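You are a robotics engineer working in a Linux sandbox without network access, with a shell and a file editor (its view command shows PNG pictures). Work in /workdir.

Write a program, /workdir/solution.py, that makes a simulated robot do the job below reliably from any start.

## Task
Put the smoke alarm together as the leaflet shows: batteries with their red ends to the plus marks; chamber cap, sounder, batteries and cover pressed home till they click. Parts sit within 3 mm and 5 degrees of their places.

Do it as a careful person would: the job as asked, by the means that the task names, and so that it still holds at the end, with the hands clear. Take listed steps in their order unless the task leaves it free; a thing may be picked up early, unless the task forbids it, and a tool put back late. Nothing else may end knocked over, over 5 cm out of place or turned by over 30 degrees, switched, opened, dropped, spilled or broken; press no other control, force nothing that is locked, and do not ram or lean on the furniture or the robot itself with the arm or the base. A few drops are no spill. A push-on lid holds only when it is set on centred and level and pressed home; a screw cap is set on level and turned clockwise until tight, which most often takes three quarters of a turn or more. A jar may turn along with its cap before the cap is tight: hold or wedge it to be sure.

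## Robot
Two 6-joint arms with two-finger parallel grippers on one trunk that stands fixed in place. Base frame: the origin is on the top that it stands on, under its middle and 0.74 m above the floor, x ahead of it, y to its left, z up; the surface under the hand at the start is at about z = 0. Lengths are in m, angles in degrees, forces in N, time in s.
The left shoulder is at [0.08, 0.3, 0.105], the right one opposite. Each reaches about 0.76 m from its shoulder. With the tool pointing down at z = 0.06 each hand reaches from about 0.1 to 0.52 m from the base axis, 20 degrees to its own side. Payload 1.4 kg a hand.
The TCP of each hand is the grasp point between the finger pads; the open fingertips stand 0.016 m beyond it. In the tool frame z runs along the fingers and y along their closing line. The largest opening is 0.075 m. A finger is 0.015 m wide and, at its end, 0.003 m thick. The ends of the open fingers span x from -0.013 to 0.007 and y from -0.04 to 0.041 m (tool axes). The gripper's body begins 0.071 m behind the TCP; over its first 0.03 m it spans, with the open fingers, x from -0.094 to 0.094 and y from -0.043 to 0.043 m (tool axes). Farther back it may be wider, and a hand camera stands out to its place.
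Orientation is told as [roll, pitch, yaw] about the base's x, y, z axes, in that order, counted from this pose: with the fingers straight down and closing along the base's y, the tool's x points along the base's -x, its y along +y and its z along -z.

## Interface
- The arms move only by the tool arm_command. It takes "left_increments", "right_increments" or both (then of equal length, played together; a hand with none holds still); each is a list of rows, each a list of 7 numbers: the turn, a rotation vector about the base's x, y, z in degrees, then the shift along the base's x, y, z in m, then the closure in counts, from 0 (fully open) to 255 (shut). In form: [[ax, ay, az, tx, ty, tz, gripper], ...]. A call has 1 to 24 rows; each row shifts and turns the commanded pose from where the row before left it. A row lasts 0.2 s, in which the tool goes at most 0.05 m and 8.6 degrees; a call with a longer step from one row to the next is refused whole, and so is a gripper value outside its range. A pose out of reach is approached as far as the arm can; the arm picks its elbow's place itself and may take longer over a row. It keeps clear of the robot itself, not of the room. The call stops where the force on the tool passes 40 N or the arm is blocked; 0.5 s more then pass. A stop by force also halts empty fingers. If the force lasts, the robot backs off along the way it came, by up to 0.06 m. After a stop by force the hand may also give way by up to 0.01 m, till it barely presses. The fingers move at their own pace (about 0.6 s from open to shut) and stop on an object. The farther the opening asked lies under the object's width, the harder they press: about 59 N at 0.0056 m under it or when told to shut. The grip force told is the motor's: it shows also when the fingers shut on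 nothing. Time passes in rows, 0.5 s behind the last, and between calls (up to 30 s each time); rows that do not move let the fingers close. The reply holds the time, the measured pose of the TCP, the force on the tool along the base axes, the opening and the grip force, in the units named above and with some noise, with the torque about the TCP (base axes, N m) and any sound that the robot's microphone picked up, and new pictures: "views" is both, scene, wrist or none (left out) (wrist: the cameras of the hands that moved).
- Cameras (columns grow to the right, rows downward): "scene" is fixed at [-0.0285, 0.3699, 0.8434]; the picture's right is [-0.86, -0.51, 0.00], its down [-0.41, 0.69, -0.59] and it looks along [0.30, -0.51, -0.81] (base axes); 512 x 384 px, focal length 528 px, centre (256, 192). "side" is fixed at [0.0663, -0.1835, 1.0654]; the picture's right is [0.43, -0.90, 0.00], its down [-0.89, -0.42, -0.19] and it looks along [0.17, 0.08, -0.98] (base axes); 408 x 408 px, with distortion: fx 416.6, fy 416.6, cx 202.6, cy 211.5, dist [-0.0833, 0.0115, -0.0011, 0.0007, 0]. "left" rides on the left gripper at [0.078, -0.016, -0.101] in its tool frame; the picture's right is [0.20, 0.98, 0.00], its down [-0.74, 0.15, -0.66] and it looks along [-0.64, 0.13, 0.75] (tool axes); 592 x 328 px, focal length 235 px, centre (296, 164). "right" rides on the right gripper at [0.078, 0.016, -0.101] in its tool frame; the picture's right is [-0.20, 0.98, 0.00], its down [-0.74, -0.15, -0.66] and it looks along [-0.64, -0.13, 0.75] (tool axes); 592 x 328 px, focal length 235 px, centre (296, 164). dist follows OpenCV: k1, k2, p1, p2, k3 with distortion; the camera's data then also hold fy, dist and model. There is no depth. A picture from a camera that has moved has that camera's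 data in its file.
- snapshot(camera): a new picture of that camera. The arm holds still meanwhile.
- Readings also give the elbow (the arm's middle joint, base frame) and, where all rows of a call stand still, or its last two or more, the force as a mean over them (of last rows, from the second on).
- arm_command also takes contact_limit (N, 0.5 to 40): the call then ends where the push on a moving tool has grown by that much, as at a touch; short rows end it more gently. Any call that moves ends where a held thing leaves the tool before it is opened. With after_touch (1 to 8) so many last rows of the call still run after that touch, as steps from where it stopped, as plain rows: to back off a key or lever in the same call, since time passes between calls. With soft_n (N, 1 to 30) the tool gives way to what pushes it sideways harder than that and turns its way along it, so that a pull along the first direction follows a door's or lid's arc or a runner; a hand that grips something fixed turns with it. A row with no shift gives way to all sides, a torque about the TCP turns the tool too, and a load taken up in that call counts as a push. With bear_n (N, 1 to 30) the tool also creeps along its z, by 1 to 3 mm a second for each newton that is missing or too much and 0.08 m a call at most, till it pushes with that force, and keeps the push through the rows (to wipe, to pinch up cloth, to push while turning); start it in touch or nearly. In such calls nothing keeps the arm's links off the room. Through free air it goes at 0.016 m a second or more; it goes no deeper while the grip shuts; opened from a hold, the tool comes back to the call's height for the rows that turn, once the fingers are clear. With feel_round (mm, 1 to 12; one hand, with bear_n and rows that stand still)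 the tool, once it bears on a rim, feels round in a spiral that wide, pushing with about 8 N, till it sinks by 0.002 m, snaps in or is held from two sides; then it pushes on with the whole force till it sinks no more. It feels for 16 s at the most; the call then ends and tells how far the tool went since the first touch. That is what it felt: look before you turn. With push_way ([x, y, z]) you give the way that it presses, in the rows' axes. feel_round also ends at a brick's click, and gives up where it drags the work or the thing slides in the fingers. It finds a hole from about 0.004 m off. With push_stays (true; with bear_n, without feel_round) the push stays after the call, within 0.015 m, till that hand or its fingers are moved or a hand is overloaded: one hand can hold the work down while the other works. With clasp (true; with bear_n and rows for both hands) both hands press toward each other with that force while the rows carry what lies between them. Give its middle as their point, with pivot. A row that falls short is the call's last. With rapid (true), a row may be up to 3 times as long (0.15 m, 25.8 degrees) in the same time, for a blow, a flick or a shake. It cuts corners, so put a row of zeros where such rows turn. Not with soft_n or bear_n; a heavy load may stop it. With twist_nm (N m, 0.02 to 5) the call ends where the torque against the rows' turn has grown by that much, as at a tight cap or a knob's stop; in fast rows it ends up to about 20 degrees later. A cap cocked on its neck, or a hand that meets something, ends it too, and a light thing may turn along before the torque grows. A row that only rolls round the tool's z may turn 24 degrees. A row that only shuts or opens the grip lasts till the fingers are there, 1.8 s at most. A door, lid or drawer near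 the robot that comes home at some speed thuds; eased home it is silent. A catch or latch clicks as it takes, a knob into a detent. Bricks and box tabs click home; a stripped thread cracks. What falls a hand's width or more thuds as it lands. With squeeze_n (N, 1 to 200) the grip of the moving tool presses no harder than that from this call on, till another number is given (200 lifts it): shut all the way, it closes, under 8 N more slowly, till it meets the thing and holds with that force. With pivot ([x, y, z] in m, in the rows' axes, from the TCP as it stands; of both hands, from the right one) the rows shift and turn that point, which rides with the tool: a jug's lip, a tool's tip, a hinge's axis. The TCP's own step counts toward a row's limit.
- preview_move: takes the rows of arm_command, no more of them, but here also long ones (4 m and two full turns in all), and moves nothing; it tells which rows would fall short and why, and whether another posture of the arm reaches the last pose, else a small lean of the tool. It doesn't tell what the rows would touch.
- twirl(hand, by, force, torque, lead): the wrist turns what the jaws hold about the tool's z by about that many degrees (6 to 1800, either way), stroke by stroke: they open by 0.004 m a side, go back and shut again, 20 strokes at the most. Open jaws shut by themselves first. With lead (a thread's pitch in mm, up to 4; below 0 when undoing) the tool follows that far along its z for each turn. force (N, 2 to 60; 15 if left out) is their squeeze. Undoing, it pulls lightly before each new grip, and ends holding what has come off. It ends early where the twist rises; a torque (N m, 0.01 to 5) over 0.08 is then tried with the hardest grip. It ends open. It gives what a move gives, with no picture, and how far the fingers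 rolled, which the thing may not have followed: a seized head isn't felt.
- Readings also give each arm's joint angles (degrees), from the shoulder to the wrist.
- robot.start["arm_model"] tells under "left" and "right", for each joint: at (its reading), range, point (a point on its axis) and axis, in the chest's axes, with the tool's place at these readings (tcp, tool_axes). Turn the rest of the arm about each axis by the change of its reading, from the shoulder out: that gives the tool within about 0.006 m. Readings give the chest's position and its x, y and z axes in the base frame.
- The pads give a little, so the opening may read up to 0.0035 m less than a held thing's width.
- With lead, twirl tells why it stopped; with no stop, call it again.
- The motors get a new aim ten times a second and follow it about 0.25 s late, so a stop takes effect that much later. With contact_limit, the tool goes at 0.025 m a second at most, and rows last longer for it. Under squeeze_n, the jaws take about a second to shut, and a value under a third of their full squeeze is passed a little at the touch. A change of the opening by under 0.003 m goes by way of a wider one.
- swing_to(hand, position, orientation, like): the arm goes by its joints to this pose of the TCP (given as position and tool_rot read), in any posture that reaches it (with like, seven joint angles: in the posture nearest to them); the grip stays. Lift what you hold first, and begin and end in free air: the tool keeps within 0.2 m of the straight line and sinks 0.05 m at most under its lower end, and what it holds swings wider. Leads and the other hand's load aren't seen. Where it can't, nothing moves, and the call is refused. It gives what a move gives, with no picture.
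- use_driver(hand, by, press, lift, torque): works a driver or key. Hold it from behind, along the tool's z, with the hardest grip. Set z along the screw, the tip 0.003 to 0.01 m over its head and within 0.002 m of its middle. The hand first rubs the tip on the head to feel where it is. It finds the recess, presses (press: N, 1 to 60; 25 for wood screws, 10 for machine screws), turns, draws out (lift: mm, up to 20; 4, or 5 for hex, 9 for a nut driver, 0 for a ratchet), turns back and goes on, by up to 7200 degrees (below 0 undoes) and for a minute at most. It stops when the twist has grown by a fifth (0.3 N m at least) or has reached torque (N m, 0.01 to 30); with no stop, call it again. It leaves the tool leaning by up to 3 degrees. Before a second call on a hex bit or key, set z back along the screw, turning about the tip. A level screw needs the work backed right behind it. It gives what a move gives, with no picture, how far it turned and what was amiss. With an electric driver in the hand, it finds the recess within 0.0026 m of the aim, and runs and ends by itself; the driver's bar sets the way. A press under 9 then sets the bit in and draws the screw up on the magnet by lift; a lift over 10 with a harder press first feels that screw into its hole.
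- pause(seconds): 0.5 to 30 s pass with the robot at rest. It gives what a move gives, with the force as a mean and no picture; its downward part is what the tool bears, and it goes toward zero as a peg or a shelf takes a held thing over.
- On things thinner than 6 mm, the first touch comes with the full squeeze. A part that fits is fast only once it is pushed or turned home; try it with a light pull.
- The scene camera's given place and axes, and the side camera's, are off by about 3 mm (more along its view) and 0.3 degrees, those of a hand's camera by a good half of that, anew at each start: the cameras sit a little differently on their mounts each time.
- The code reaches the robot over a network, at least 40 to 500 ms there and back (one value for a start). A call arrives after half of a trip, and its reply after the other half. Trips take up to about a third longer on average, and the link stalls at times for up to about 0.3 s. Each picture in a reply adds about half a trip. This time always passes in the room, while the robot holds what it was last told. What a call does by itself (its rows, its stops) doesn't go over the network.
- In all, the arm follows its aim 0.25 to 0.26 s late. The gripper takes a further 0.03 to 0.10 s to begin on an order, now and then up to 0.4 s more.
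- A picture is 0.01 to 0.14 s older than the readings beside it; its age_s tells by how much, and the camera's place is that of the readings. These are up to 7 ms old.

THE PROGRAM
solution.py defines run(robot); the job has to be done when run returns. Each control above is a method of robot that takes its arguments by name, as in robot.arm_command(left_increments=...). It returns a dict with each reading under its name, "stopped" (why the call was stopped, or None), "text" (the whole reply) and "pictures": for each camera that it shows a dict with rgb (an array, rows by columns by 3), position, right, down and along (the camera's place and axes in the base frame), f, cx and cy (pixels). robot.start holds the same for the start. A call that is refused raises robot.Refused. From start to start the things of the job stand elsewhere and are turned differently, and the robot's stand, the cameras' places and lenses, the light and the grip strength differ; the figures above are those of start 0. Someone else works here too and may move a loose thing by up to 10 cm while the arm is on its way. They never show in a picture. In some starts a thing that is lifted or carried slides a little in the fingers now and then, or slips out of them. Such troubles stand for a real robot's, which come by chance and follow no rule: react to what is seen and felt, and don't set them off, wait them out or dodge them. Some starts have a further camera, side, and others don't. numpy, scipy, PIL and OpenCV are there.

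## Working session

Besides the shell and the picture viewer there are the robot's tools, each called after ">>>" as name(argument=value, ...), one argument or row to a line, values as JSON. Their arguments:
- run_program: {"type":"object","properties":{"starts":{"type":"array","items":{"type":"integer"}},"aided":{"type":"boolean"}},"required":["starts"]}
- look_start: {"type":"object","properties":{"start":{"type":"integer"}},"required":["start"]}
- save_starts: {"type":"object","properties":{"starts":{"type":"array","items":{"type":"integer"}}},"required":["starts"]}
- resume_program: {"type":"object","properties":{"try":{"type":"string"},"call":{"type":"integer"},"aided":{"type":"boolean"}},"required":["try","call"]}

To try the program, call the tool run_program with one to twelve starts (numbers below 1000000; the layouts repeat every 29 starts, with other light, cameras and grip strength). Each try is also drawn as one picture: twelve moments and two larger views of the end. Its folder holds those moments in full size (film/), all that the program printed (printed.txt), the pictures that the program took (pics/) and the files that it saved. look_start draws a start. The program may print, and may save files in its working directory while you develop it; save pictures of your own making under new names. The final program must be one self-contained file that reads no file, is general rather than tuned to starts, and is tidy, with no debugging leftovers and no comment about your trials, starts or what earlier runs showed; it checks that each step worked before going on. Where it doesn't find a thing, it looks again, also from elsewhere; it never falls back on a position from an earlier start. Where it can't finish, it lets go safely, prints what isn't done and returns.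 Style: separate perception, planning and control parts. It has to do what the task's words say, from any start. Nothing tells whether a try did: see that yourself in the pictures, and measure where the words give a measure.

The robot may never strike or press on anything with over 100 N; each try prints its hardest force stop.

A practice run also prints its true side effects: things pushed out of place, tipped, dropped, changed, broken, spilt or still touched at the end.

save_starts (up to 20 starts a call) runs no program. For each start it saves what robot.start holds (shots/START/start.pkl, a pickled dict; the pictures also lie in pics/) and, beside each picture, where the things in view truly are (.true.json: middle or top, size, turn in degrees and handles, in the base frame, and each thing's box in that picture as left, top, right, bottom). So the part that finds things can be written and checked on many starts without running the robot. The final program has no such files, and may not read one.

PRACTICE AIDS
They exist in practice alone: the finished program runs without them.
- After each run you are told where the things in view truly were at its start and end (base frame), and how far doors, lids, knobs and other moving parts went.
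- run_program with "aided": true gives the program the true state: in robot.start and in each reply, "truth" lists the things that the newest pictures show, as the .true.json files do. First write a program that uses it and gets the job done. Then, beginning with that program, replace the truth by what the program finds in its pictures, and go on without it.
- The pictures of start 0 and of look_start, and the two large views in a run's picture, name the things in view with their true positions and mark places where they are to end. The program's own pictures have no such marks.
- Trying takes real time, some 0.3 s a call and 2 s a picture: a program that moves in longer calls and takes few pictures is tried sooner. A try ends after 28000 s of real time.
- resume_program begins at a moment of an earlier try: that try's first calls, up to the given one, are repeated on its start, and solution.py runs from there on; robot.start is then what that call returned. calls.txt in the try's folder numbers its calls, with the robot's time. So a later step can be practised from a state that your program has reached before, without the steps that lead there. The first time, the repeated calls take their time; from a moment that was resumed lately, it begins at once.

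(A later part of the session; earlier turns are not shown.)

```bash
cd /workdir; cat src/a_geometry.py src/b_things.py
```

```text
"""Assembles the smoke alarm with two arms and their wrist cameras.

Lengths are in mm and angles in degrees. Poses are 4 x 4 matrices.
"""
from functools import cached_property

import cv2
import numpy as np
from scipy.optimize import least_squares
from scipy.spatial import ConvexHull
from scipy.spatial.transform import Rotation

inv = np.linalg.inv
norm = np.linalg.norm
X, Y, Z = 0, 1, 2


class Setback(Exception):
    """A step did not work out."""


# =============================================================================
# Geometry
# =============================================================================

def pose(rotation=np.eye(3), position=(0, 0, 0)):
    rotation, position = np.asarray(rotation), np.asarray(position)
    T = np.zeros(np.broadcast_shapes(rotation.shape[:-2], position.shape[:-1]) + (4, 4))
    T[..., :3, :3], T[..., :3, 3], T[..., 3, 3] = rotation, position, 1
    return T


def shift(x=0, y=0, z=0):
    return pose(position=np.stack(np.broadcast_arrays(x, y, z), -1))


def turn(axis, angle):
    c, s = np.cos(np.radians(angle)), np.sin(np.radians(angle))
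    T = np.zeros(np.shape(angle) + (4, 4)) + np.eye(4)
    i, j = (axis + 1) % 3, (axis + 2) % 3
    T[..., i, i], T[..., i, j], T[..., j, i], T[..., j, j] = c, -s, s, c
    return T


def standing(x, y, yaw=0, z=0):
    return shift(x, y, z) @ turn(Z, yaw)


def apply(T, points):
    points = np.asarray(points, float)
    moved = np.atleast_2d(points) @ np.swapaxes(T[..., :3, :3], -1, -2) + T[..., None, :3, 3]
    return moved[..., 0, :] if points.ndim == 1 else moved


def nudged(T, step):
    """T shifted by step[:3] and turned about its own origin by step[3:], in outer axes."""
    step = np.asarray(step, float)
    spin = Rotation.from_rotvec(step[..., 3:], degrees=True).as_matrix()
    return pose(spin @ T[..., :3, :3], T[..., :3, 3] + step[..., :3])


def gap(A, B):
    """The step that nudges A into B."""
    spin = Rotation.from_matrix(B[..., :3, :3] @ np.swapaxes(A[..., :3, :3], -1, -2))
    return np.concatenate([B[..., :3, 3] - A[..., :3, 3], spin.as_rotvec(degrees=True)], -1)


def heading(vector):
    return np.degrees(np.arctan2(vector[..., 1], vector[..., 0]))


def angle_between(a, b):
    return np.degrees(np.arccos(np.clip(a @ b / norm(a) / norm(b), -1, 1)))


def wrapped(angle):
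    return (angle + 180) % 360 - 180


class Solid:
    """A convex body with a colour."""

    def __init__(self, corners, colour=None, planes=None):
        self.corners, self.colour = np.asarray(corners, float), colour
        if planes is None:
            planes = np.unique(ConvexHull(self.corners).equations.round(5), axis=0)
        self.planes = planes

    def at(self, T):
        return Solid(apply(T, self.corners), self.colour, self.planes @ inv(T))

    def clearance(self, points):
        """How far the points lie outside; never more than the true distance."""
        return (points @ self.planes[:, :3].T + self.planes[:, 3]).max(-1)

    def entry(self, eye, points, margin=0.0):
        """The share of the way from the eye to each point at which the body begins, or inf."""
        start = self.planes[:, :3] @ eye + self.planes[:, 3] - margin
        slope = (points - eye) @ self.planes[:, :3].T + 1e-9
        crossing = -start / slope
        enter = np.where(slope < 0, crossing, 0).max(-1)
        leave = np.where(slope > 0, crossing, np.inf).min(-1)
        return np.where(enter < leave, np.maximum(enter, 0), np.inf)


def block(xs, ys, zs, colour=None):
    return Solid([(x, y, z) for x in xs for y in ys for z in zs], colour)


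def ring_points(radius, z, count, x=0.0, y=0.0):
    a = (np.arange(count) + 0.5) * 2 * np.pi / count
    return np.c_[x + radius * np.cos(a), y + radius * np.sin(a), np.full(count, z)]


def drum(radius, zs, colour=None, x=0.0, y=0.0):
    return Solid(np.vstack([ring_points(radius, z, 24, x, y) for z in zs]), colour)


def placed(solids, T):
    return [solid.at(T) for solid in solids]


def hidden(eye, points, solids, margin):
    covered = np.zeros(len(points), bool)
    for solid in solids:
        covered |= solid.entry(eye, points, margin) < 1
    return covered


# =============================================================================
# The robot
# =============================================================================

SIDES = {"left": -1, "right": 1}
DOWN = turn(Y, 180)
UPPER_ARM, FOREARM, WRIST_DROP = 264.0, (245.0, 0.0, 60.0), 74.0
TCP_OFFSET = (44.0, 0.0, 166.2)
JOINT_LOW = np.array([-148, -88, 2, -88, 2, -118.0])
JOINT_HIGH = np.array([173, 118, 175, 88, 178, 118.0])
OPENING = 75.0
FINGERTIP = 16.0


def shoulder(side):
    return np.array([60.0, -300.0 * side, 105.0])


def link_poses(side, joints):
    """Poses of the upper arm, forearm, wrist, wrist centre and tool."""
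    q = np.moveaxis(np.asarray(joints, float), -1, 0)
    upper = shift(*shoulder(side)) @ turn(Z, side * q[0]) @ shift(20) @ turn(Y, q[1])
    fore = upper @ shift(z=UPPER_ARM) @ turn(Y, q[2] - 90)
    wrist = fore @ shift(*FOREARM) @ turn(Y, q[3] - 90)
    centre = wrist @ shift(z=-WRIST_DROP) @ turn(X, -side * (q[4] - 90))
    tool = centre @ turn(Z, -side * q[5]) @ DOWN @ shift(*TCP_OFFSET)
    return upper, fore, wrist, centre, tool


def forward(side, joints):
    return link_poses(side, joints)[-1]


def inverse(side, tool):
    """Joint angles for tool poses, elbow up; the elbow's is nan where they are too far."""
    centre = apply(tool, -np.array(TCP_OFFSET)) - shoulder(side)
    swing = heading(centre)
    R = turn(Z, -swing) @ tool @ DOWN
    pitch = np.arctan2(R[..., 0, 2], R[..., 2, 2])
    roll = np.degrees(np.arcsin(np.clip(-R[..., 1, 2], -1, 1)))
    spin = np.degrees(np.arctan2(R[..., 1, 0], R[..., 1, 1]))
    out = np.hypot(centre[..., 0], centre[..., 1]) - 20 + WRIST_DROP * np.sin(pitch)
    up = centre[..., 2] + WRIST_DROP * np.cos(pitch)
    fore = norm(FOREARM)
    cosine = (out ** 2 + up ** 2 - UPPER_ARM ** 2 - fore ** 2) / (2 * UPPER_ARM * fore)
    bend = np.arccos(np.where(np.abs(cosine) < 0.999, cosine, np.nan))
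    lift = np.degrees(np.arctan2(out, up)
                      - np.arctan2(fore * np.sin(bend), UPPER_ARM + fore * np.cos(bend)))
    elbow = np.degrees(bend + np.arctan2(FOREARM[2], FOREARM[0]))
    return np.stack([side * swing, lift, elbow, np.degrees(pitch) + 180 - lift - elbow,
                     90 - side * roll, -side * spin], -1)


def joint_room(joints):
    """The least angle that is left to a joint's limit or to the stretched elbow."""
    room = np.minimum(joints - JOINT_LOW, JOINT_HIGH - joints)
    room[..., 2] -= 28
    return np.nan_to_num(room.min(-1), nan=-99.0)


def jacobian(side, joints):
    """Step of the tool for one degree of each joint, in columns."""
    return gap(forward(side, joints), forward(side, joints + 0.01 * np.eye(6))).T / 0.01


def nominal_mount(side):
    """The wrist camera's pose in the tool frame."""
    mount = shift(77.8, 15.7, -101.0) @ turn(Z, 101.7) @ turn(X, -41.07)
    return np.diag([1, side, 1, 1]) @ mount @ np.diag([side, 1, 1, 1])


# A finger's corners: x, z and the thickness outward from its pad.
FINGER = np.array([(x, y, z) for x, z, thick in (
    (7, 16, 2), (0, 16, 2), (8.5, -9, 5), (-21, -7, 5), (8.5, -57, 24), (-46, -36, 12), (8.5, -66, 25), (-50, -66, 25))
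    for y in (0, thick)])
FINGERS = {k: [Solid(corners * (1, k, 1)) for corners in (FINGER[:8], FINGER[4:])] for k in (-1, 1)}
PALM = block((-94, 14), (-62, 62), (-100, -59))


def hand_solids(opening):
    return [PALM] + [solid.at(shift(y=k * opening / 2)) for k in FINGERS for solid in FINGERS[k]]


def arm_balls(side, opening):
    """Balls (x, y, z, radius) that cover each link of link_poses, in its own frame."""
    fingers = [(x, k * (opening / 2 + y), z, radius) for k in (-1, 1) for x, y, z, radius in (
        (5, 1.5, 14, 2), (1, 1.5, 14, 2), (5, 2, 6, 3), (-5, 2, 6, 3), (4, 2, -3, 4), (-12, 2, -3, 4), (3, 4, -16, 6),
        (-10, 4, -16, 6), (-22, 4, -16, 6), (0, 7, -32, 10), (-28, 6, -32, 10), (-4, 12, -56, 15), (-40, 12, -56, 15))]
    palm = [(x, y, -85, 26) for x in (-8, -70) for y in (-40, 0, 40)]
    camera = [(82, 16 * side, -112, 30), (40, 8 * side, -110, 25)]
    return [np.array(balls, float) for balls in (
        [(0, 0, z, 48) for z in (0, 66, 132, 198, 264)],
        [(0, 0, 0, 45), (60, 0, 55, 42), (120, 0, 60, 38), (180, 0, 60, 38), (245, 0, 60, 45)],
        [(30, 0, -25, 40), (75, 0, -70, 40), (30, 0, -74, 38)],
        [(0, 0, 0, 40), (0, 0, -45, 38)],
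        fingers + palm + camera)]


def body_balls(side, joints, opening, load=np.zeros((0, 4))):
    """Centres, radii and link numbers of the balls that cover an arm and its load."""
    groups = arm_balls(side, opening)
    groups[-1] = np.vstack([groups[-1], load])
    centres = [apply(T, balls[:, :3]) for T, balls in zip(link_poses(side, joints), groups)]
    links = np.repeat(np.arange(len(groups)), [len(balls) for balls in groups])
    return np.concatenate(centres, -2), np.vstack(groups)[:, 3], links


def arm_solids(side, joints, opening):
    """Convex bodies round the links of an arm, to tell what it hides."""
    centres, radii, links = body_balls(side, joints, opening)
    spokes = np.array([(x, y, z) for x in (-1, 0, 1) for y in (-1, 0, 1) for z in (-1, 0, 1) if x or y or z])
    shells = centres[:, None] + radii[:, None, None] * spokes / norm(spokes, axis=1)[:, None]
    groups = [links == 0, links == 1, (links == 2) | (links == 3), (links == 4) & (radii > 20)]
    return ([Solid(shells[group].reshape(-1, 3)) for group in groups]
            + placed(hand_solids(opening), forward(side, joints)))
from a_geometry import *  # BUILD-DROP


# =============================================================================
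# What the things look like
# =============================================================================
# An outline is an array with one row for each sample of an edge: its point, the
# edge's direction, a direction across it, and weights on red, green and blue that
# grow that way (all zero where any change of colour will do).

ANY, LIGHTER, GREENER, REDDER, BLUER, WOODIER, BROWNER = (
    (0, 0, 0), (0, 1, 0), (-0.7, 1, -0.3), (1, -1, 0), (0, 0, 1), (0.7, 0.3, -1), (0.7, 0, -1))


def samples(points, along, across, change):
    return np.hstack(np.broadcast_arrays(points, along, across, change)).astype(float)


def line(start, end, across, count, change=ANY, spare=0.12):
    start, way = np.array(start, float), np.subtract(end, start)
    points = start + way * np.linspace(spare, 1 - spare, count)[:, None]
    return samples(points, way / norm(way), across, change)


def rectangle(x, y, half_x, half_y, z, count, change=ANY, spare=0.12):
    """Its colour change is the one met going outward."""
    corners = [(x + a * half_x, y + b * half_y, z) for a, b in ((1, -1), (1, 1), (-1, 1), (-1, -1))]
    ways = ((1, 0, 0), (0, 1, 0), (-1, 0, 0), (0, -1, 0))
    return np.vstack([line(corners[k], corners[(k + 1) % 4], ways[k], count, change, spare)
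                      for k in range(4)])


def circle(radius, z, count, change=ANY, x=0.0, y=0.0):
    """Its colour change is the one met going outward."""
    out = ring_points(1, 0, count)
    return samples(out * radius + (x, y, z), np.cross((0, 0, 1), out), out, change)


def facing(outline, eye):
    return ((eye - outline[:, :3]) * outline[:, 6:9]).sum(1) > 0


def near(outline, eye):
    return outline[facing(outline, eye)]


def far(outline, eye):
    return outline[~facing(outline, eye)]


def flanks(radius, zs, eye, count, change=ANY, x=0.0, y=0.0):
    """The two lines along which an upright cylinder stands out from what lies behind it."""
    way = eye - (x, y, 0)
    spread = np.degrees(np.arccos(min(1, radius / norm(way[:2]))))
    outs = [turn(Z, heading(way) + k * spread)[:3, X] for k in (-1, 1)]
    return np.vstack([line(*[out * radius + (x, y, z) for z in zs], out, count, change) for out in outs])


def silhouette(radius, zs, eye, count, change=ANY, x=0.0, y=0.0):
    return np.vstack([near(circle(radius, zs[0], count, change, x, y), eye),
                      far(circle(radius, zs[1], count, change, x, y), eye),
                      flanks(radius, zs, eye, int((zs[1] - zs[0]) / 3), change, x, y)])


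def moved(outline, T):
    R = T[:3, :3].T
    return np.hstack([apply(T, outline[:, :3]), outline[:, 3:6] @ R, outline[:, 6:9] @ R, outline[:, 9:]])


def less(change):
    return -np.array(change)


class Thing:
    """A rigid thing: its coloured solids and its outline as seen from an eye in its own frame."""

    def __init__(self, name, solids, outline=None):
        self.name, self.solids, self.outline = name, solids, outline


def fingers_outline(eye):
    edges = []
    for k in (-1, 1):
        for start, end, across, count in (
                ((8.5, 1.4, 11.1), (8.5, 4.9, -8), (0, k, 0), 12), ((8.5, 5, -12), (8.4, 21, -50), (0, k, 0), 12),
                ((8.5, 0.6, 11.1), (8.5, 2.4, 11.1), (0, 0, 1), 4), ((-4.6, -1, 10), (-20.1, -0.7, -7), (-1, 0, 0), 8),
                ((-21.9, -0.4, -9), (-45.8, 1.2, -36), (-1, 0, 0), 8)):
            edges.append(line(*(np.array([start, end]) + (0, OPENING / 2, 0)) * (1, k, 1), across, count))
    return np.vstack(edges)


OPEN_FINGERS = Thing("fingers", [], fingers_outline)

# The base: origin on the table under the middle of the white dish, plus marks toward -y.
BOARD_HALF, BOARD_TOP, FLANGE, FLOOR, RIM, BAY_X = (87.2, 109.1), 18.3, 22.3, 27.7, 30.8, 44.0
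PINS = ((-15, -12), (15, 46))
BOLTS = [(x, y) for x in (-73, 73) for y in (-94.9, 94.9)]


def base_outline(eye):
    rim = circle(66.8, RIM, 90, less(BLUER))
    steepness = ((rim[:, :3] - eye) * rim[:, 6:9]).sum(1) / (eye[Z] - RIM)
    edges = [far(rectangle(0, 0, *BOARD_HALF, BOARD_TOP, 36, less(WOODIER), 0.04), eye),
             near(rectangle(0, 0, *BOARD_HALF, 0.4, 16, less(WOODIER), 0.04), eye), rim[steepness > 0.45],
             far(circle(71.4, FLANGE, 90, WOODIER), eye), near(circle(71.4, BOARD_TOP, 90, WOODIER), eye)]
    edges += [far(circle(5.1, 23.3, 6, WOODIER, x, y), eye) for x, y in BOLTS] * 3
    for x in (-BAY_X, BAY_X):
        strip = np.vstack([rectangle(x, -10, 5.8, 6, FLOOR, 5, LIGHTER), rectangle(x, 5, 5.8, 9, FLOOR, 7, LIGHTER)])
        plus = rectangle(np.copysign(38.27, x), -36.45, 5.3, 5.3, FLOOR, 5, LIGHTER)
        edges += [strip[strip[:, 6] != 0], plus, line((x - 6, -3.1, FLOOR), (x + 6, -3.1, FLOOR), (0, -1, 0), 5, REDDER)]
    return np.vstack(edges)


BASE = Thing("base", [block((-87.2, 87.2), (-109.1, 109.1), (0, BOARD_TOP), "wood"),
                      drum(69, (BOARD_TOP, FLOOR - 0.2), "white")]
             + [block((x - 10, x + 10), (y - 3, y + 3), (FLOOR, 40)) for x in (-BAY_X, BAY_X) for y in (-17.6, 17.6)]
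             + [block((x - 6, x + 6), (y - 2, y + 2), (FLOOR, 45)) for x in (-BAY_X, BAY_X) for y in (-26.5, 26.5)]
             + [block((x - 6, x + 6), (-15, 15), (FLOOR - 1, FLOOR)) for x in (-BAY_X, BAY_X)]
             + [drum(2.4, (FLOOR, 40), x=x, y=y) for x, y in PINS], base_outline)


def tool_down(yaw, pitch=0):
    """The tool's orientation; a positive pitch swings the fingers away from the camera."""
    return turn(Z, yaw) @ turn(Y, -np.asarray(pitch)) @ DOWN


class Grip:
    """A way to hold a part: where the fingertips go, how wide it is there, and how the tool stands.

    A rough grip serves only to move the part to another place on the table.
    """

    def __init__(self, tips, width, yaw, pitch, rough):
        self.tips, self.width, self.rough = np.array(tips, float), width, rough
        self.T = shift(*tips) @ tool_down(yaw, pitch) @ shift(-3, 0, -FINGERTIP)
        self.cost = 0.3 * abs(pitch) + 2 * rough


def grips(tips, width, yaws=(0,), rough=False):
    return [Grip(tips, width, yaw, pitch, rough or abs(pitch) > 20) for yaw in yaws for pitch in range(-30, 31, 10)]


class Part(Thing):
    """A part of the alarm, with its origin under its middle, and how it is handled.

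    lead_in: how far over its seat it first meets something; catch: how far over its seat
    it may come to rest when it has found its way in.
    """

    def __init__(self, name, solids, outline, grips, lead_in, catch, clicks=False, round=True):
        super().__init__(name, solids, outline)
        self.grips, self.lead_in, self.catch, self.clicks, self.round = grips, lead_in, catch, clicks, round
        self.spins = turn(Z, np.arange(0, 360, 15 if round else 360))
        corners = np.vstack([solid.corners for solid in solids])
        self.height, self.radius = corners[:, Z].max(), norm(corners[:, :2], axis=1).max()


CHAMBER_Y, POST_Y = -32.0, 32.0
CHIPS = ((-16, 14.45, 3.5), (-15, 1.45, 4.5), (14, 8.45, 5.5), (15, -4.55, 2.5))


def circuit_outline(eye):
    return np.vstack([far(rectangle(0, 0, 21, 53, 2, 22, less(GREENER), 0.05), eye),
                      near(rectangle(0, 0, 21, 53, 1.5, 22, less(GREENER), 0.05), eye),
                      *[circle(3.05, 2, 10, GREENER, x, y) for x, y in PINS],
                      circle(12.3, 26, 36, LIGHTER, y=CHAMBER_Y), far(circle(15.5, 24, 30, y=CHAMBER_Y), eye),
                      near(circle(18.7, 2, 30, GREENER, y=CHAMBER_Y), eye),
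                      far(rectangle(0, 0, 7.05, 7.05, 6.2, 4, GREENER), eye),
                      far(circle(4.9, 6.8, 16, less(REDDER), y=POST_Y), eye)]
                     + [rectangle(x, y, 2, half, 3.1, 2, GREENER, 0.3) for x, y, half in CHIPS])


CIRCUIT = Part("circuit board",
               [block((-21, 21), (-53, 53), (0, 2), "green"), drum(15.5, (2, 24), "dark", y=CHAMBER_Y),
                drum(13.5, (24, 26), "dark", y=CHAMBER_Y), drum(18.7, (2, 7), "dark", y=CHAMBER_Y),
                block((-7, 7), (-7, 7), (2, 6.2)), drum(3.5, (6, 17)), drum(4.9, (2, 7), y=POST_Y)],
               circuit_outline,
               grips((0, CHAMBER_Y, 12), 31, np.r_[45:136:15, -135:-44:15])
               + grips((0, CHAMBER_Y, 18), 31, np.r_[-30:31:15, 150:211:15], rough=True),
               lead_in=9, catch=4, round=False)


def screen_outline(eye):
    return np.vstack([near(circle(18.95, 0, 50, BROWNER), eye), far(circle(18.9, 9.4, 50, BROWNER), eye),
                      circle(16, 9.7, 50, less(BROWNER))])


SCREEN = Part("insect screen", [drum(18.9, (0, 9), "dark"), drum(18.9, (9, 9.5), "white"), drum(15.5, (9, 9.6))],
              screen_outline, grips((0, 0, 2), 38), lead_in=19, catch=6)

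CAP = Part("chamber cap", [drum(18.8, (0, 10.7), "dark"), drum(17.5, (10, 12), "dark")],
           lambda eye: silhouette(18.9, (0, 10.75), eye, 60, (1.4, 0.6, -2)), grips((0, 0, 3.5), 38), lead_in=10, catch=5, clicks=True)

SOUNDER = Part("sounder", [drum(15, (0, 15), "cream"), drum(14, (15, 16), "cream"), drum(3.9, (15, 16.1))],
               lambda eye: np.vstack([silhouette(15.05, (0, 14.95), eye, 50), circle(3.87, 16.15, 20, BLUER)]),
               grips((0, 0, 4), 30), lead_in=6, catch=3.5, clicks=True)

PLUNGER = Part("plunger", [drum(8, (0, 41), "red"), drum(6.3, (41, 43), "red")],
               lambda eye: silhouette(8, (0, 41), eye, 30, less(REDDER)), grips((0, 0, 22), 16), lead_in=11, catch=5)

# A battery lies along its y, with the red end toward -y.
CELL_AXES = shift(z=7.3) @ turn(X, 90)


def battery_outline(eye):
    eye = apply(inv(CELL_AXES), eye)
    ends = [(11.8, (1, 0, -1), near), (23.75, less(REDDER), near), (-23.75, (-1, 0, 1), near if eye[Z] > -24 else far)]
    edges = [flanks(7.3, (-23, 11), eye, 14, less(BLUER)), flanks(7.3, (12, 23), eye, 4, less(REDDER))]
    for z, change, seen in ends + [(23.75, (1, 0, -1), far)] * int(eye[Z] > 24):
        edges.append(seen(circle(7.3, z, 24, change), eye))
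        edges[-1][:, 6:9] = (0, 0, 1)
    return moved(np.vstack(edges), CELL_AXES)


BATTERY = Part("battery", placed([drum(7.3, (-23.75, 11.8), "blue"), drum(7.3, (11.8, 23.75), "red")], CELL_AXES),
               battery_outline,
               grips((0, 0, 2.5), 14.5, (-90, 90)) + grips((0, -1, 3), 50, (0, 180), rough=True)
               + grips((0, -13, 2.5), 14.5, (-90, 90), rough=True) + grips((0, 13, 2.5), 14.5, (-90, 90), rough=True),
               lead_in=15, catch=9, clicks=True, round=False)


def cover_outline(eye):
    top = circle(71, 37.8, 100, less(BLUER))
    return np.vstack([top if norm(eye[:2]) < 90 else far(top, eye),
                      far(circle(26.9, 52.2, 50, less(LIGHTER)), eye), near(circle(9.05, 54, 24, LIGHTER), eye)])


COVER = Part("cover", [drum(71, (0, 30)), drum(71, (30, 37.8), "white"), drum(69, (37, 40), "white"),
                       drum(26.9, (40, 52), "white"), drum(25, (52, 53.9), "white"), drum(9, (53, 54))],
             cover_outline, grips((0, 0, 42), 54), lead_in=12, catch=6.5, clicks=True)

# The steps of the leaflet: each part, and its seat on the base or on the circuit board.
STEPS = ((CIRCUIT, BASE, (0, 0, 30.7)), (SCREEN, CIRCUIT, (0, CHAMBER_Y, 7)), (CAP, CIRCUIT, (0, CHAMBER_Y, 16.5)),
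         (SOUNDER, CIRCUIT, (0, POST_Y, 2)), (PLUNGER, CIRCUIT, (0, 0, 6.2)),
         (BATTERY, BASE, (BAY_X, 1, 29.8)), (BATTERY, BASE, (-BAY_X, 1, 29.8)), (COVER, BASE, (0, 0, FLANGE)))

# The leaflet stands on an easel that faces its -x.
EASEL = ((-97, 0), (25, 267), (97, 0))


def leaflet_outline(eye):
    (front, _), (ridge, top), _ = EASEL
    return np.vstack([line((front, -210, 0), (front, 210, 0), (1, 0, 2), 40, LIGHTER, 0.02),
                      line((ridge, -210, top), (ridge, 210, top), (1, 0, 2), 20)]
                     + [line((front, y, 0), (ridge, y, top), (0, y / 210, 0), 24, spare=0.02) for y in (-210, 210)])


LEAFLET = Thing("leaflet", [Solid([(x, y, z) for y in (-210, 210) for x, z in EASEL], "no table")], leaflet_outline)

BATTERY_REST = Thing("battery rest", [block((-34, 34), (-35, 35), (0, 6), "dark"), block((-25, 25), (-28, 28), (6, 11), "dark")])

# The surroundings in the frame of the base, and the robot's fixed parts in its own.
ANY_EASEL = Solid([(x, y, z) for y in (-370, 370) for x, z in ((105, 0), (220, 267), (425, 267), (425, 0))])
WALLS = [block((425, 900), (-2000, 2000), (0, 2000)), block((-2000, 2000), (610, 900), (0, 2000))]
ROBOT_FEET = [drum(60, (0, 70)), Solid(np.vstack([ring_points(42, 60, 8), ring_points(52, 600, 8, x=-220)]))] + [
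    solid for y in (-300, 300) for solid in (drum(44, (0, 110), x=60, y=y), block((24, 96), (y - 100, y + 100), (0, 2)))]
```

```bash
cd /workdir; cat src/c_perception.py
```

```text
from b_things import *  # BUILD-DROP


# =============================================================================
# Perception
# =============================================================================

# Colours as log red/green, log blue/green and log brightness, taken relative to the
# table's: the middle and the spread of each.
COLOURS = {
    "table": ((0, 0, -0.1), (0.04, 0.04, 0.35)),
    "wood": ((0.11, -0.3, 0.15), (0.06, 0.12, 0.35)),
    "white": ((-0.16, 0.08, 0.72), (0.05, 0.05, 0.25)),
    "cream": ((-0.08, -0.14, 0.45), (0.045, 0.08, 0.4)),
    "dark": ((-0.16, 0.1, -0.65), (0.055, 0.055, 0.5)),
    "green": ((-0.7, -0.28, -0.1), (0.25, 0.15, 0.4)),
    "blue": ((-0.5, 0.6, 0), (0.22, 0.2, 0.45)),
    "red": ((0.85, 0.02, -0.3), (0.35, 0.17, 0.55)),
}
TABLE_TINT = np.array([0.2, -0.14, 4.5])
PALETTE = list(COLOURS) + ["no table"]


class View:
    """A picture, the pose of its camera, and the solids known to stand in its way."""

    def __init__(self, picture, T=None, blockers=()):
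        self.picture, self.rgb = picture, np.asarray(picture["rgb"], np.float32)
        self.focal = np.array([picture["f"], picture.get("fy", picture["f"])])
        self.centre = np.array([picture["cx"], picture["cy"]]) - 0.5
        self.distortion = picture.get("dist")
        if T is None:
            axes = np.c_[picture["right"], picture["down"], picture["along"]]
            T = pose(Rotation.from_matrix(axes).as_matrix(), 1000 * np.array(picture["position"]))
        self.T, self.blockers = T, list(blockers)

    @property
    def eye(self):
        return self.T[:3, 3]

    def project(self, points):
        local = apply(inv(self.T), points)
        flat = np.where(local[..., 2:] > 10, local[..., :2] / np.maximum(local[..., 2:], 10), 5.0)
        if self.distortion is not None:
            k1, k2, p1, p2, k3 = self.distortion
            x, y, r2 = flat[..., :1], flat[..., 1:], np.minimum((flat ** 2).sum(-1, keepdims=True), 2)
            flat = (flat * (1 + r2 * (k1 + r2 * (k2 + r2 * k3)) + 2 * (p1 * y + p2 * x)) + r2 * (p2, p1))
        return flat * self.focal + self.centre

    def rays(self, pixels):
        flat = (np.asarray(pixels, float) - self.centre) / self.focal
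        if self.distortion is not None:
            flat = cv2.undistortPoints(flat[:, None], np.eye(3), np.array(self.distortion, float))[:, 0]
        return np.c_[flat, np.ones(len(flat))] @ self.T[:3, :3].T

    def on_level(self, pixels, z=0.0):
        rays = self.rays(pixels)
        return self.eye + rays * ((z - self.eye[Z]) / np.minimum(rays[:, Z], -1e-3))[:, None]

    def inside(self, pixels, border=0):
        return ((pixels >= border) & (pixels < np.array(self.rgb.shape[1::-1]) - 1 - border)).all(-1)

    def sees(self, points, margin=1.5):
        return self.inside(self.project(points), 3) & ~hidden(self.eye, points, self.blockers, margin)

    def tints(self):
        r, g, b = np.log(self.rgb + 6).transpose(2, 0, 1)
        return np.dstack([r - g, b - g, (r + g + b) / 3])

    @cached_property
    def table_tint(self):
        """The commonest brownish tint in the picture."""
        tints = self.tints()[::3, ::3].reshape(-1, 3)
        brown = tints[(np.abs(tints[:, :2] - TABLE_TINT[:2]) < 0.2).all(1)
                      & (np.abs(tints[:, 0] - tints[:, 1] - 0.33) < 0.17)]
        if len(brown) < 50:
            return TABLE_TINT
        mode = np.median(brown, 0)
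        for _ in range(6):
            weights = np.exp(-(((brown - mode) / (0.06, 0.06, 0.4)) ** 2).sum(1))
            mode = weights @ brown / weights.sum()
        return mode

    @cached_property
    def balanced(self):
        """The picture without its camera's colour cast."""
        red, blue, _ = np.clip(TABLE_TINT - self.table_tint, -0.15, 0.15)
        return self.rgb * np.exp([red, 0, blue], dtype=np.float32)

    @cached_property
    def colours(self):
        """For each pixel, the chance of each colour of the palette."""
        tints = self.tints() - self.table_tint.astype(np.float32)
        odds = np.dstack([(1 + (((tints - middle) / spread) ** 2).sum(-1) / 4) ** -4
                          for middle, spread in np.array(list(COLOURS.values()), np.float32)])
        chances = odds / (odds.sum(-1, keepdims=True) + 1e-3)
        return np.dstack([chances, 1 - chances[..., 0] - chances[..., 1]])

    @cached_property
    def open(self):
        """1 for each pixel that no blocker covers, else 0."""
        mask = np.ones(self.rgb.shape[:2], np.uint8)
        for solid in self.blockers:
            if (apply(inv(self.T), solid.corners)[:, Z] > 10).all():
                cv2.fillConvexPoly(mask, cv2.convexHull(self.project(solid.corners).astype(np.int32)), 0)
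        return mask.astype(np.float32)


def patches(view, thing, T, count=260):
    """Points of the thing that show a known colour and points just outside its silhouette.

    Returns them in the thing's frame with a weight for each colour of the palette; the
    weighted chances of those colours add up to 1 where the thing shows perfectly.
    """
    back = inv(T)
    eye = apply(back, view.eye)
    corners = np.vstack([solid.corners for solid in thing.solids])
    rim = max(0.08 * np.ptp(corners, axis=0).max(), 5.0, 3 * norm(eye) / view.focal[0])
    pixels = view.project(apply(T, corners))
    pad = 1.2 * rim * view.focal[0] / norm(eye)
    low, high = pixels.min(0) - pad, pixels.max(0) + pad
    cells = np.arange(2 * count)[:, None] * (0.7549, 0.5698) % 1
    ends = eye + 4 * norm(eye) * view.rays(low + cells * (high - low)) @ back[:3, :3].T
    depths = np.array([solid.entry(eye, ends) for solid in thing.solids])
    fringe = np.min([solid.entry(eye, ends, rim) for solid in thing.solids], 0)
    depth, shown = depths.min(0), np.array([str(solid.colour) for solid in thing.solids])[depths.argmin(0)]
    hit = np.isfinite(depth)
    around = ~hit & np.isfinite(fringe)
    level = (corners.mean(0) - eye) @ (ends - eye).T / ((ends - eye) ** 2).sum(1)
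    points = eye + (ends - eye) * np.where(hit, depth, level)[:, None]
    weights = np.zeros((len(points), len(PALETTE)), np.float32)
    for colour in set(shown[hit]) & set(PALETTE):
        mine = hit & (shown == colour)
        weights[mine, PALETTE.index(colour)] = mine.sum() ** -0.5
    weights /= max(weights.sum(), 1e-6)
    weights[around] = -weights.sum(0) / max(around.sum(), 1)
    used = weights.any(1)
    return points[used], weights[used]


class Matcher:
    """Rates how well the colours of a view agree with a thing near a given pose."""

    def __init__(self, view, thing, T):
        self.view = view
        self.points, weights = patches(view, thing, T)
        used = np.flatnonzero(weights.any(0))
        self.weights = weights[:, used]
        self.shares = np.c_[np.maximum(weights, 0).sum(1), np.maximum(-weights, 0).sum(1)]
        self.chances = np.pad(view.colours[..., used] * view.open[..., None], ((1, 1), (1, 1), (0, 0)))
        self.open = np.pad(view.open, 1)
        self.visible = self.sample(T)[1][0]

    def sample(self, poses):
        """For the inside and the fringe: the share with the thing's colours, and the share in sight."""
        pixels = self.view.project(apply(poses, self.points)) + 1.5
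        column = np.clip(pixels[..., 0], 0, self.open.shape[1] - 1).astype(int)
        row = np.clip(pixels[..., 1], 0, self.open.shape[0] - 1).astype(int)
        agreement = np.einsum("...pc,pc->...p", self.chances[row, column], np.abs(self.weights))
        return agreement @ (self.shares > 0), self.open[row, column] @ self.shares

    def rating(self, poses):
        """The rating of each pose, and the share of the thing that is in sight there."""
        coloured, seen = self.sample(poses)
        return coloured / np.maximum(seen, 0.2) @ (1, -1), seen.min(-1)


def search(rate, T, spread, rounds=8, count=240, seed=0):
    """The best rated pose about T, by drawing ever closer round the best draws."""
    random = np.random.default_rng(seed)
    middle, scatter = np.zeros(6), np.diag(np.square(spread, dtype=float))
    for turn_number in range(rounds):
        steps = random.multivariate_normal(middle, scatter, count * (4 if turn_number == 0 else 1))
        merit = rate(nudged(T, steps)) - 0.004 * ((steps / np.maximum(spread, 1e-6)) ** 2).sum(1)
        best = steps[np.argsort(-merit)[:count // 10]]
        middle, scatter = best.mean(0), 0.25 * scatter + np.cov(best.T)
    T = nudged(T, middle)
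    return T, float(rate(T))


def find_edges(view, outline, reach):
    """For samples of edges in the view's frame: the normals and the pixels where the edges are."""
    pixels = view.project(outline[:, :3])
    along = view.project(outline[:, :3] + 0.1 * outline[:, 3:6]) - pixels
    along /= norm(along, axis=1, keepdims=True) + 1e-9
    normals = along[:, ::-1] * (-1, 1)
    across = view.project(outline[:, :3] + 0.1 * outline[:, 6:9]) - pixels
    normals *= np.where((across * normals).sum(1) < 0, -1, 1)[:, None]
    half = max(3, int(reach))
    offsets = np.arange(-4 * reach - half - 1, 4 * reach + half + 1.01) / 4
    profile = 0
    for aside in (-1, 0, 1):
        grid = ((pixels + aside * along)[:, None] + offsets[:, None] * normals[:, None]).astype(np.float32)
        profile = profile + cv2.remap(view.balanced, grid, None, cv2.INTER_CUBIC, borderMode=cv2.BORDER_REPLICATE) / 3
    rise, offsets, change = profile[:, 2 * half:] - profile[:, :-2 * half], offsets[half:-half], outline[:, 9:]
    strength = np.where(change.any(1)[:, None], np.einsum("nsc,nc->ns", rise, change), norm(rise, axis=2) / 1.7)
    peak = (strength * np.exp(-0.5 * (offsets / reach) ** 2))[:, 1:-1].argmax(1) + 1
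    before, top, after = (strength[np.arange(len(peak)), peak + k] for k in (-1, 0, 1))
    offset = offsets[peak] + 0.25 * np.clip((before - after) / (2 * (before - 2 * top + after) - 1e-6), -1, 1)
    found = (top > 4) & (np.abs(offset) < reach - 0.3)
    return found, normals, pixels + offset[:, None] * normals


def visible_outline(view, thing, T):
    eye = apply(inv(T), view.eye)
    outline = thing.outline(eye)
    return outline[~hidden(eye, outline[:, :3], thing.solids, -0.6) & view.sees(apply(T, outline[:, :3]))]


def fit(views, thing, guess, spread, reaches=(6, 4, 2.5, 2), start=None):
    """The pose that lays the thing's outline on the edges in the views, and the share that it meets."""
    T, share = guess if start is None else start, 0.0
    stiffness = np.diag(np.square(1.0 / np.asarray(spread)))
    probes = np.vstack([np.zeros(6), 0.01 * np.eye(6)])
    for reach in reaches:
        matches, total = [], 0
        for view in views:
            outline = visible_outline(view, thing, T)
            if len(outline):
                found, normals, pixels = find_edges(view, moved(outline, T), reach)
                matches.append((view, outline[found, :3], normals[found], pixels[found]))
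                total += len(outline)
        if total < 12:
            return T, 0.0
        for _ in range(5):
            misses = np.hstack([((view.project(apply(nudged(T, probes), points)) - pixels) * normals).sum(-1)
                                for view, points, normals, pixels in matches])
            slopes = (misses[1:] - misses[0]) / 0.01
            weighted = slopes / (1 + (5 * misses[0] / reach) ** 2) / (0.3 * reach) ** 2
            T = nudged(T, -np.linalg.solve(weighted @ slopes.T + stiffness,
                                           weighted @ misses[0] + stiffness @ gap(guess, T)))
        share = (np.abs(misses[0]) < 0.7).sum() / total
    return T, share


def sight(view, thing, T, doubt):
    """The camera's pose as told by a fixed thing at T in its picture, or None."""
    spread = np.array([1, 1, 1, 0.4, 0.4, 0.4]) * doubt
    seen, share = fit([view], thing, T, spread, (8, 5, 3, 2, 2))
    for seed in range(3):
        if share < 0.75:
            start, _ = search(joint_rating([view], thing, T), T, doubt * np.array([1, 1, 0.6, 0.15, 0.15, 0.2]), seed=seed)
            seen, share = max((seen, share), fit([view], thing, T, spread, (14, 10, 7, 5, 3, 2, 2), start),
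                              key=lambda result: result[1])
    return T @ inv(seen) @ view.T if share > 0.65 else None


def joint_rating(views, thing, T):
    """A rating of poses near T over all views, each counting as far as it shows the thing."""
    matchers = [Matcher(view, thing, T) for view in views]

    def rate(poses):
        ratings, shares = np.moveaxis([matcher.rating(poses) for matcher in matchers], 1, 0)
        return (ratings * shares).sum(0) / np.maximum(shares.sum(0), 0.7)

    return rate


def sweep(views, thing, frame, xs, ys, yaws):
    """The best pose of a large thing standing anywhere on a grid in the frame, and its rating."""
    x, y, yaw = (axis.ravel() for axis in np.meshgrid(xs, ys, yaws))
    poses = frame @ standing(x, y, yaw)
    rate = joint_rating(views, thing, frame @ standing(np.mean(xs), np.mean(ys)))
    T = poses[np.argmax(np.concatenate([rate(batch) for batch in np.array_split(poses, len(poses) // 1000 + 1)]))]
    T, rating = search(joint_rating(views, thing, T), T, (15, 15, 0, 0, 0, 6), 6, 100)
    return fit(views, thing, T, (8, 8, 0.01, 0.01, 0.01, 3), (5, 3, 2))[0], rating


def find_base(views):
    T, rating = sweep(views, BASE, np.eye(4), np.arange(120, 521, 20), np.arange(-440, 441, 20), np.arange(-75, 91, 15))
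    return T if rating > 0.35 else None


def find_leaflet(views, base):
    T, rating = sweep(views, LEAFLET, base, np.arange(220, 341, 15), np.arange(-240, 241, 20), np.arange(-20, 21, 5))
    return T, rating


def fit_in_depth(view, thing, guess, spread, start, depths):
    """The best of fits that begin nearer to and farther from the camera."""
    ray = (start[:3, 3] - view.eye) / norm(start[:3, 3] - view.eye)
    return max((fit([view], thing, guess, spread, (5, 3, 2, 2), shift(*ray * depth) @ start) for depth in depths),
               key=lambda result: result[1])


def locate(view, part, T, doubt):
    """The pose of a part that stands near T, and the share of its outline that the view bears out."""
    start = T
    if doubt > 2:
        start, _ = search(joint_rating([view], part, T), T, doubt * np.array([1, 1, 0.3, 0, 0, 0 if part.round else 0.5]))
    spread = (doubt + 2, doubt + 2, min(doubt, 6) + 1, 0.5, 0.5, 0.01 if part.round else doubt)
    return fit_in_depth(view, part, T, spread, start, (0, -5, 5, -10, 10) if doubt > 2 else (0,))


def locate_held(view, part, T):
    """The same for a part in the fingers, with the view and the poses in the tool's frame."""
    return fit([view], part, T, (1.5, 1.5, 0.5, 0.3, 1, 0.01 if part.round else 1.5))
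```

```bash
cd /workdir; cat src/d_planning.py
```

```text
from c_perception import *  # BUILD-DROP


# =============================================================================
# Planning
# =============================================================================

CRUISE = 58.0
NO_LOAD = np.zeros((0, 4))


class Item:
    """A part or an obstacle, with its pose if that is known."""

    def __init__(self, thing, T=None):
        self.thing, self.T, self.fitted, self.failures = thing, T, False, []


class Bench:
    """What is known of the room."""

    def __init__(self):
        self.base, self.leaflet, self.items, self.arms = None, None, [], []

    def fitted(self):
        return [item for item in self.items if item.fitted]

    def assembly(self):
        """The base with all that has been fitted to it, as one thing."""
        members = [(BASE, np.eye(4))] + [(item.thing, inv(self.base) @ item.T) for item in self.fitted()]
        return Thing("alarm", [solid for thing, T in members for solid in placed(thing.solids, T)],
                     lambda eye: np.vstack([moved(thing.outline(apply(inv(T), eye)), T)
                                            for thing, T in members if thing in (BASE, CIRCUIT)]))

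    def seat(self, host, place):
        return next((item.T for item in self.fitted() if item.thing is host), self.base) @ shift(*place)

    def easel(self):
        """The leaflet's easel, or all the room that it may take up while it has not been seen."""
        return ANY_EASEL.at(self.base) if self.leaflet is None else LEAFLET.solids[0].at(self.leaflet)

    def solids(self, without=None):
        """The base and all items."""
        return placed(BASE.solids, self.base) + [solid for item in self.items if item is not without and item.T is not None
                                                 for solid in placed(item.thing.solids, item.T)]

    def clearance(self, arm, joints, opening=None, load=None, without=None):
        """The gap between an arm and everything else, for each row of joint angles."""
        centres, radii, links = arm.balls(joints, opening, load)
        gaps = centres[..., Z] - radii + np.where(radii < 12, 10, 0)
        for solid, margin in zip(placed(WALLS, self.base) + [self.easel()], (0, np.where(links < 2, -20, 0), 10)):
            gaps = np.minimum(gaps, solid.clearance(centres) - radii - margin)
        gaps, hand = gaps.min(-1), links >= 2
        low, high = centres[..., hand, :].reshape(-1, 3).min(0) - 90, centres[..., hand, :].reshape(-1, 3).max(0) + 90
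        for solid in ROBOT_FEET + self.solids(without):
            if (solid.corners.max(0) > low).all() and (solid.corners.min(0) < high).all():
                gaps = np.minimum(gaps, (solid.clearance(centres[..., hand, :]) - radii[hand]).min(-1))
        big = radii > 9
        own = norm(centres[..., big & (links == 4), None, :] - centres[..., None, links == 0, :], axis=-1)
        gaps = np.minimum(gaps, (own - radii[big & (links == 4), None] - radii[links == 0]).min((-1, -2)) + 12)
        for other in self.arms:
            if other is not arm:
                theirs, sizes, _ = other.balls(other.joints)
                apart = norm(centres[..., big, None, :] - theirs[sizes > 9], axis=-1) - radii[big, None] - sizes[sizes > 9]
                gaps = np.minimum(gaps, apart.min((-1, -2)) - 20)
        return gaps


def load_balls(part, T):
    """Balls that cover the underside of a part at T."""
    corners = np.vstack([solid.corners for solid in part.solids])
    grid = np.mgrid[-72:73:18, -72:73:18].reshape(2, -1).T
    inner = np.c_[grid, np.ones(len(grid))]
    inner = inner[np.min([solid.clearance(inner) for solid in part.solids], 0) < 0]
    rim = corners[corners[:, Z] < 2]
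    return np.vstack([np.c_[apply(T, inner + (0, 0, 9.5)), np.full(len(inner), 10.5)], np.c_[apply(T, rim), np.zeros(len(rim))]])


def between(start, end, step=2.5):
    count = int(np.abs((end - start) * (1, 1, 1, 0.7, 0.7, 0.35)).max() / step) + 1
    return start + (end - start) * np.linspace(0, 1, count + 1)[:, None]


def leaning(arm, tools, most=30):
    """Joint angles for tool poses, each leaning outward as little as brings it within reach."""
    tools = np.asarray(tools)
    across = turn(Z, heading(apply(tools, -np.array(TCP_OFFSET)) - shoulder(arm.side)))[..., :3, Y]
    joints = arm.solve(tools)
    for lean in range(3, most + 1, 3):
        short = joint_room(joints) <= 4
        if short.any():
            joints = np.where(short[..., None], arm.solve(nudged(tools, np.concatenate([0 * across, -lean * across], -1))), joints)
    return joints


def underside(arm, joints):
    """The height of the lowest point of the hand and its load."""
    centres, radii, links = arm.balls(joints)
    return (centres[..., Z] - radii)[..., links >= 2].min(-1)


def withdrawn(arm, joints, radius, height):
    """The joint angles with the hand drawn in to the radius and its underside up to the height, or None."""
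    T = arm.tool_at(joints)
    way = (apply(T, -np.array(TCP_OFFSET)) - shoulder(arm.side)) * (1, 1, 0)
    T = shift(*way * min(0, radius / norm(way) - 1)) @ T
    for _ in range(2):
        T = shift(z=max(0, height - underside(arm, joints))) @ T
        joints = leaning(arm, T)
        if joint_room(joints) < 1:
            return None
    return joints


def headroom(bench, arm, joints, margin):
    """Waypoints from a posture straight up, as far as it takes for the hand to be well clear."""
    column = leaning(arm, shift(z=np.arange(0, 127, 6)) @ arm.tool_at(joints))
    column[0] = joints
    column = column[np.cumprod(np.r_[1, joint_room(column[1:]) > 1]) > 0]
    gaps = bench.clearance(arm, column)
    column, gaps = (array[np.cumprod(gaps > min(gaps[0] - 3, 3)) > 0] for array in (column, gaps))
    merit = np.minimum(gaps, margin + 2) + np.minimum(underside(arm, column) - CRUISE, 0)
    return column[:np.argmax(merit > merit.max() - 1) + 1]


def crossing(bench, arm, ends, margin):
    """Joint waypoints between two postures, over anything loose and as direct as is safe."""
    gaps, heights, known = bench.clearance(arm, ends), underside(arm, ends), {}

    def free(a, b):
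        key = (a.tobytes(), b.tobytes())
        if key not in known:
            path = between(a, b)
            away = np.abs(path[:, None] - ends).max(-1)
            known[key] = ((underside(arm, path) >= np.minimum(CRUISE - 2, (heights - 2 + away).min(-1))).all()
                          and (bench.clearance(arm, path) >= np.minimum(margin, (gaps - 2 + 0.3 * away).min(-1))).all())
        return known[key]

    def way_out(joints, radius, height):
        via = withdrawn(arm, joints, radius, height)
        for corner in (joints, withdrawn(arm, joints, 999, height), withdrawn(arm, joints, radius, 0)):
            if via is not None and corner is not None and free(joints, corner) and free(corner, via):
                return [corner, via]

    options = [(radius, height) for radius in (999, 380, 320, 260, 210, 170) for height in (0, 66, 80, 100, 125, 155)]
    for radius, height in sorted(options, key=lambda option: option[1] + max(0, 400 - option[0]) / 3):
        out, back = way_out(ends[0], radius, height), way_out(ends[1], radius, height)
        if out and back:
            a, b = out[-1], back[-1]
            for corner in (a, np.r_[a[0], b[1:]], np.r_[b[0], a[1:]]):
                if free(a, corner) and free(corner, b):
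                    return out + [corner] + back[::-1]
    vias = np.random.default_rng(0).uniform((-40, -45, 60, 0, 90, -100), (110, 30, 150, 40, 90, 100), (400, 6))
    vias[:, 3] += 180 - vias[:, 1] - vias[:, 2] - 10
    vias = vias[joint_room(vias) > 3]
    vias = vias[bench.clearance(arm, vias) > margin]
    firsts, lasts = ([via for via in vias[np.argsort(norm(vias - end, axis=1))[:60]] if free(end, via)][:12] for end in ends)
    for a, b in sorted(((a, b) for a in firsts for b in lasts), key=lambda pair: norm(pair[0] - pair[1])):
        if free(a, b):
            return [a, b]
    raise Setback("there is no free way for the %s arm" % arm.name)


def plan_route(bench, arm, goal, margin):
    """Legs of joint waypoints from where the arm is to the goal: up, across and down."""
    up, down = headroom(bench, arm, arm.joints, margin), headroom(bench, arm, goal, margin)[::-1]
    corners = [up[-1]] + crossing(bench, arm, np.array([up[-1], down[0]]), margin) + [down[0]]
    legs = [up] + [np.array(pair) for pair in zip(corners, corners[1:])] + [down]
    return [leg for leg in legs if np.abs(leg[0] - leg[-1]).max() > 0.05]


def viewpoints(bench, arm, target, distances, margin):
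    """Reachable joint angles from which the wrist camera sees the target clear of the fingers."""
    bearing = heading(target - shoulder(arm.side))
    grid = np.meshgrid(np.arange(-100, 101, 25), (-10, 0, 15, 30, 45), distances, (-25, 0, 25))
    spin, pitch, distance, aside = (axis.ravel() for axis in grid)
    R = turn(Z, bearing) @ turn(Y, -pitch) @ tool_down(spin)
    sight = (arm.mount @ turn(Y, aside) @ turn(X, 14))[:, :3, Z]
    tools = pose(R[:, :3, :3], target) @ pose(position=-arm.mount[:3, 3] - distance[:, None] * sight)
    joints = arm.solve(tools)
    joints = joints[joint_room(joints) > 5]
    joints = joints[underside(arm, joints) > CRUISE]
    return joints[bench.clearance(arm, joints) > margin] if len(joints) else joints


def ease(bench, arm, item, tools, opening):
    """How easily each tool pose is reached from above; -inf where it is out of the question."""
    merit = np.full(len(tools), -np.inf)
    joints = arm.solve(tools)
    for rise, lean in ((0, 0), (15, 6), (CRUISE, 30)):
        chosen = np.flatnonzero(merit > -np.inf if rise else joint_room(joints) > 3)
        if len(chosen):
            above = leaning(arm, shift(z=rise) @ tools[chosen], lean)
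            gaps = bench.clearance(arm, np.nan_to_num(above), opening, NO_LOAD, item)
            rating = np.minimum(gaps, 7) + np.minimum(joint_room(joints[chosen]), 12) / 3 - 0.015 * np.abs(joints[chosen, 5])
            rating[(gaps < 1.5) | (joint_room(above) <= 3)] = -np.inf
            merit[chosen] = np.minimum(merit[chosen], rating) if rise else rating
    return merit


def best_spin(bench, arm, item, T, grip, rooms):
    """The merit, pose and opening with which a part at T is best taken up or let go."""
    best = (-np.inf, T, 0)
    for room in rooms:
        opening, poses = min(grip.width + room, OPENING), T @ item.thing.spins
        merits = ease(bench, arm, item, poses @ grip.T, opening) - (rooms[0] - room) / 3
        for failed in item.failures:
            merits -= 12 * np.exp(-(norm(arm.solve(poses @ grip.T) - failed, axis=1) / 15) ** 2)
        k = np.argmax(np.nan_to_num(merits, nan=-np.inf))
        best = max(best, (merits[k], poses[k], opening), key=lambda choice: choice[0])
        if best[0] > 7:
            break
    return best


class Transfer:
    """A way for an arm to take an item from where it lies to a goal."""

    def __init__(self, arm, item, grip, start, opening, merit, goal=None):
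        self.arm, self.item, self.grip, self.start, self.opening = arm, item, grip, start, opening
        self.merit, self.goal = merit, goal


def plan_picks(bench, arm, item, T, rough):
    """The ways to take up an item that lies at T, best first."""
    picks = []
    for grip in item.thing.grips:
        if rough or not grip.rough:
            merit, start, opening = best_spin(bench, arm, item, T, grip, (24, 16, 10))
            picks += [Transfer(arm, item, grip, start, opening, merit - grip.cost)] * bool(merit > -np.inf)
    return sorted(picks, key=lambda pick: -pick.merit)


def plan_transfer(bench, picks, goal):
    """The best of the picks that also lets the item be put at the goal, or None."""
    best = None
    for pick in picks:
        if best is None or pick.merit + 11 > best.merit:
            merit, T, _ = best_spin(bench, pick.arm, pick.item, goal, pick.grip, (7,))
            if merit > -np.inf and (best is None or pick.merit + merit > best.merit):
                best = Transfer(pick.arm, pick.item, pick.grip, pick.start, pick.opening, pick.merit + merit, T)
    return best


def free_spots(bench, arm, item):
    """Places on the table near the base with room for an item, those best in the arm's reach first."""
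    x, y = (axis.ravel() for axis in np.meshgrid(np.arange(-280, 141, 35), np.arange(-420, 421, 35)))
    spots = apply(bench.base, np.c_[x, y, np.full(len(x), 3)])
    room = np.min([solid.clearance(spots) for solid in bench.solids(item) + ROBOT_FEET + [bench.easel()]], 0) - item.thing.radius
    cost = (np.abs(norm((spots - shoulder(arm.side))[:, :2], axis=1) - 300) + 0.4 * norm(spots - item.T[:3, 3], axis=1)
            - 2 * np.minimum(room, 40))
    return [spot[:2] for spot, free in zip(spots[np.argsort(cost)], room[np.argsort(cost)]) if free > 15]


def plan_relay(bench, arm, item, seat):
    """A transfer by either arm to a place from which the given arm can take the item to its seat."""
    picks = [pick for carrier in bench.arms for pick in plan_picks(bench, carrier, item, item.T, True)]
    for pick in picks:
        pick.merit += 4 * (pick.arm is arm)
    picks = sorted(picks, key=lambda pick: -pick.merit)[:6]
    plans = []
    for spot in free_spots(bench, arm, item)[:30] if picks else []:
        for yaw in [0] if item.thing.round else range(0, 360, 45):
            T = standing(*spot, yaw)
            first = plan_transfer(bench, picks, T)
            second = first and plan_transfer(bench, plan_picks(bench, arm, item, T, False)[:3], seat)
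            plans += [(first.merit + second.merit, first)] if second else []
        if len(plans) > 1:
            break
    if not plans:
        raise Setback("the %s is out of reach" % item.thing.name)
    return max(plans, key=lambda plan: plan[0])[1]
```

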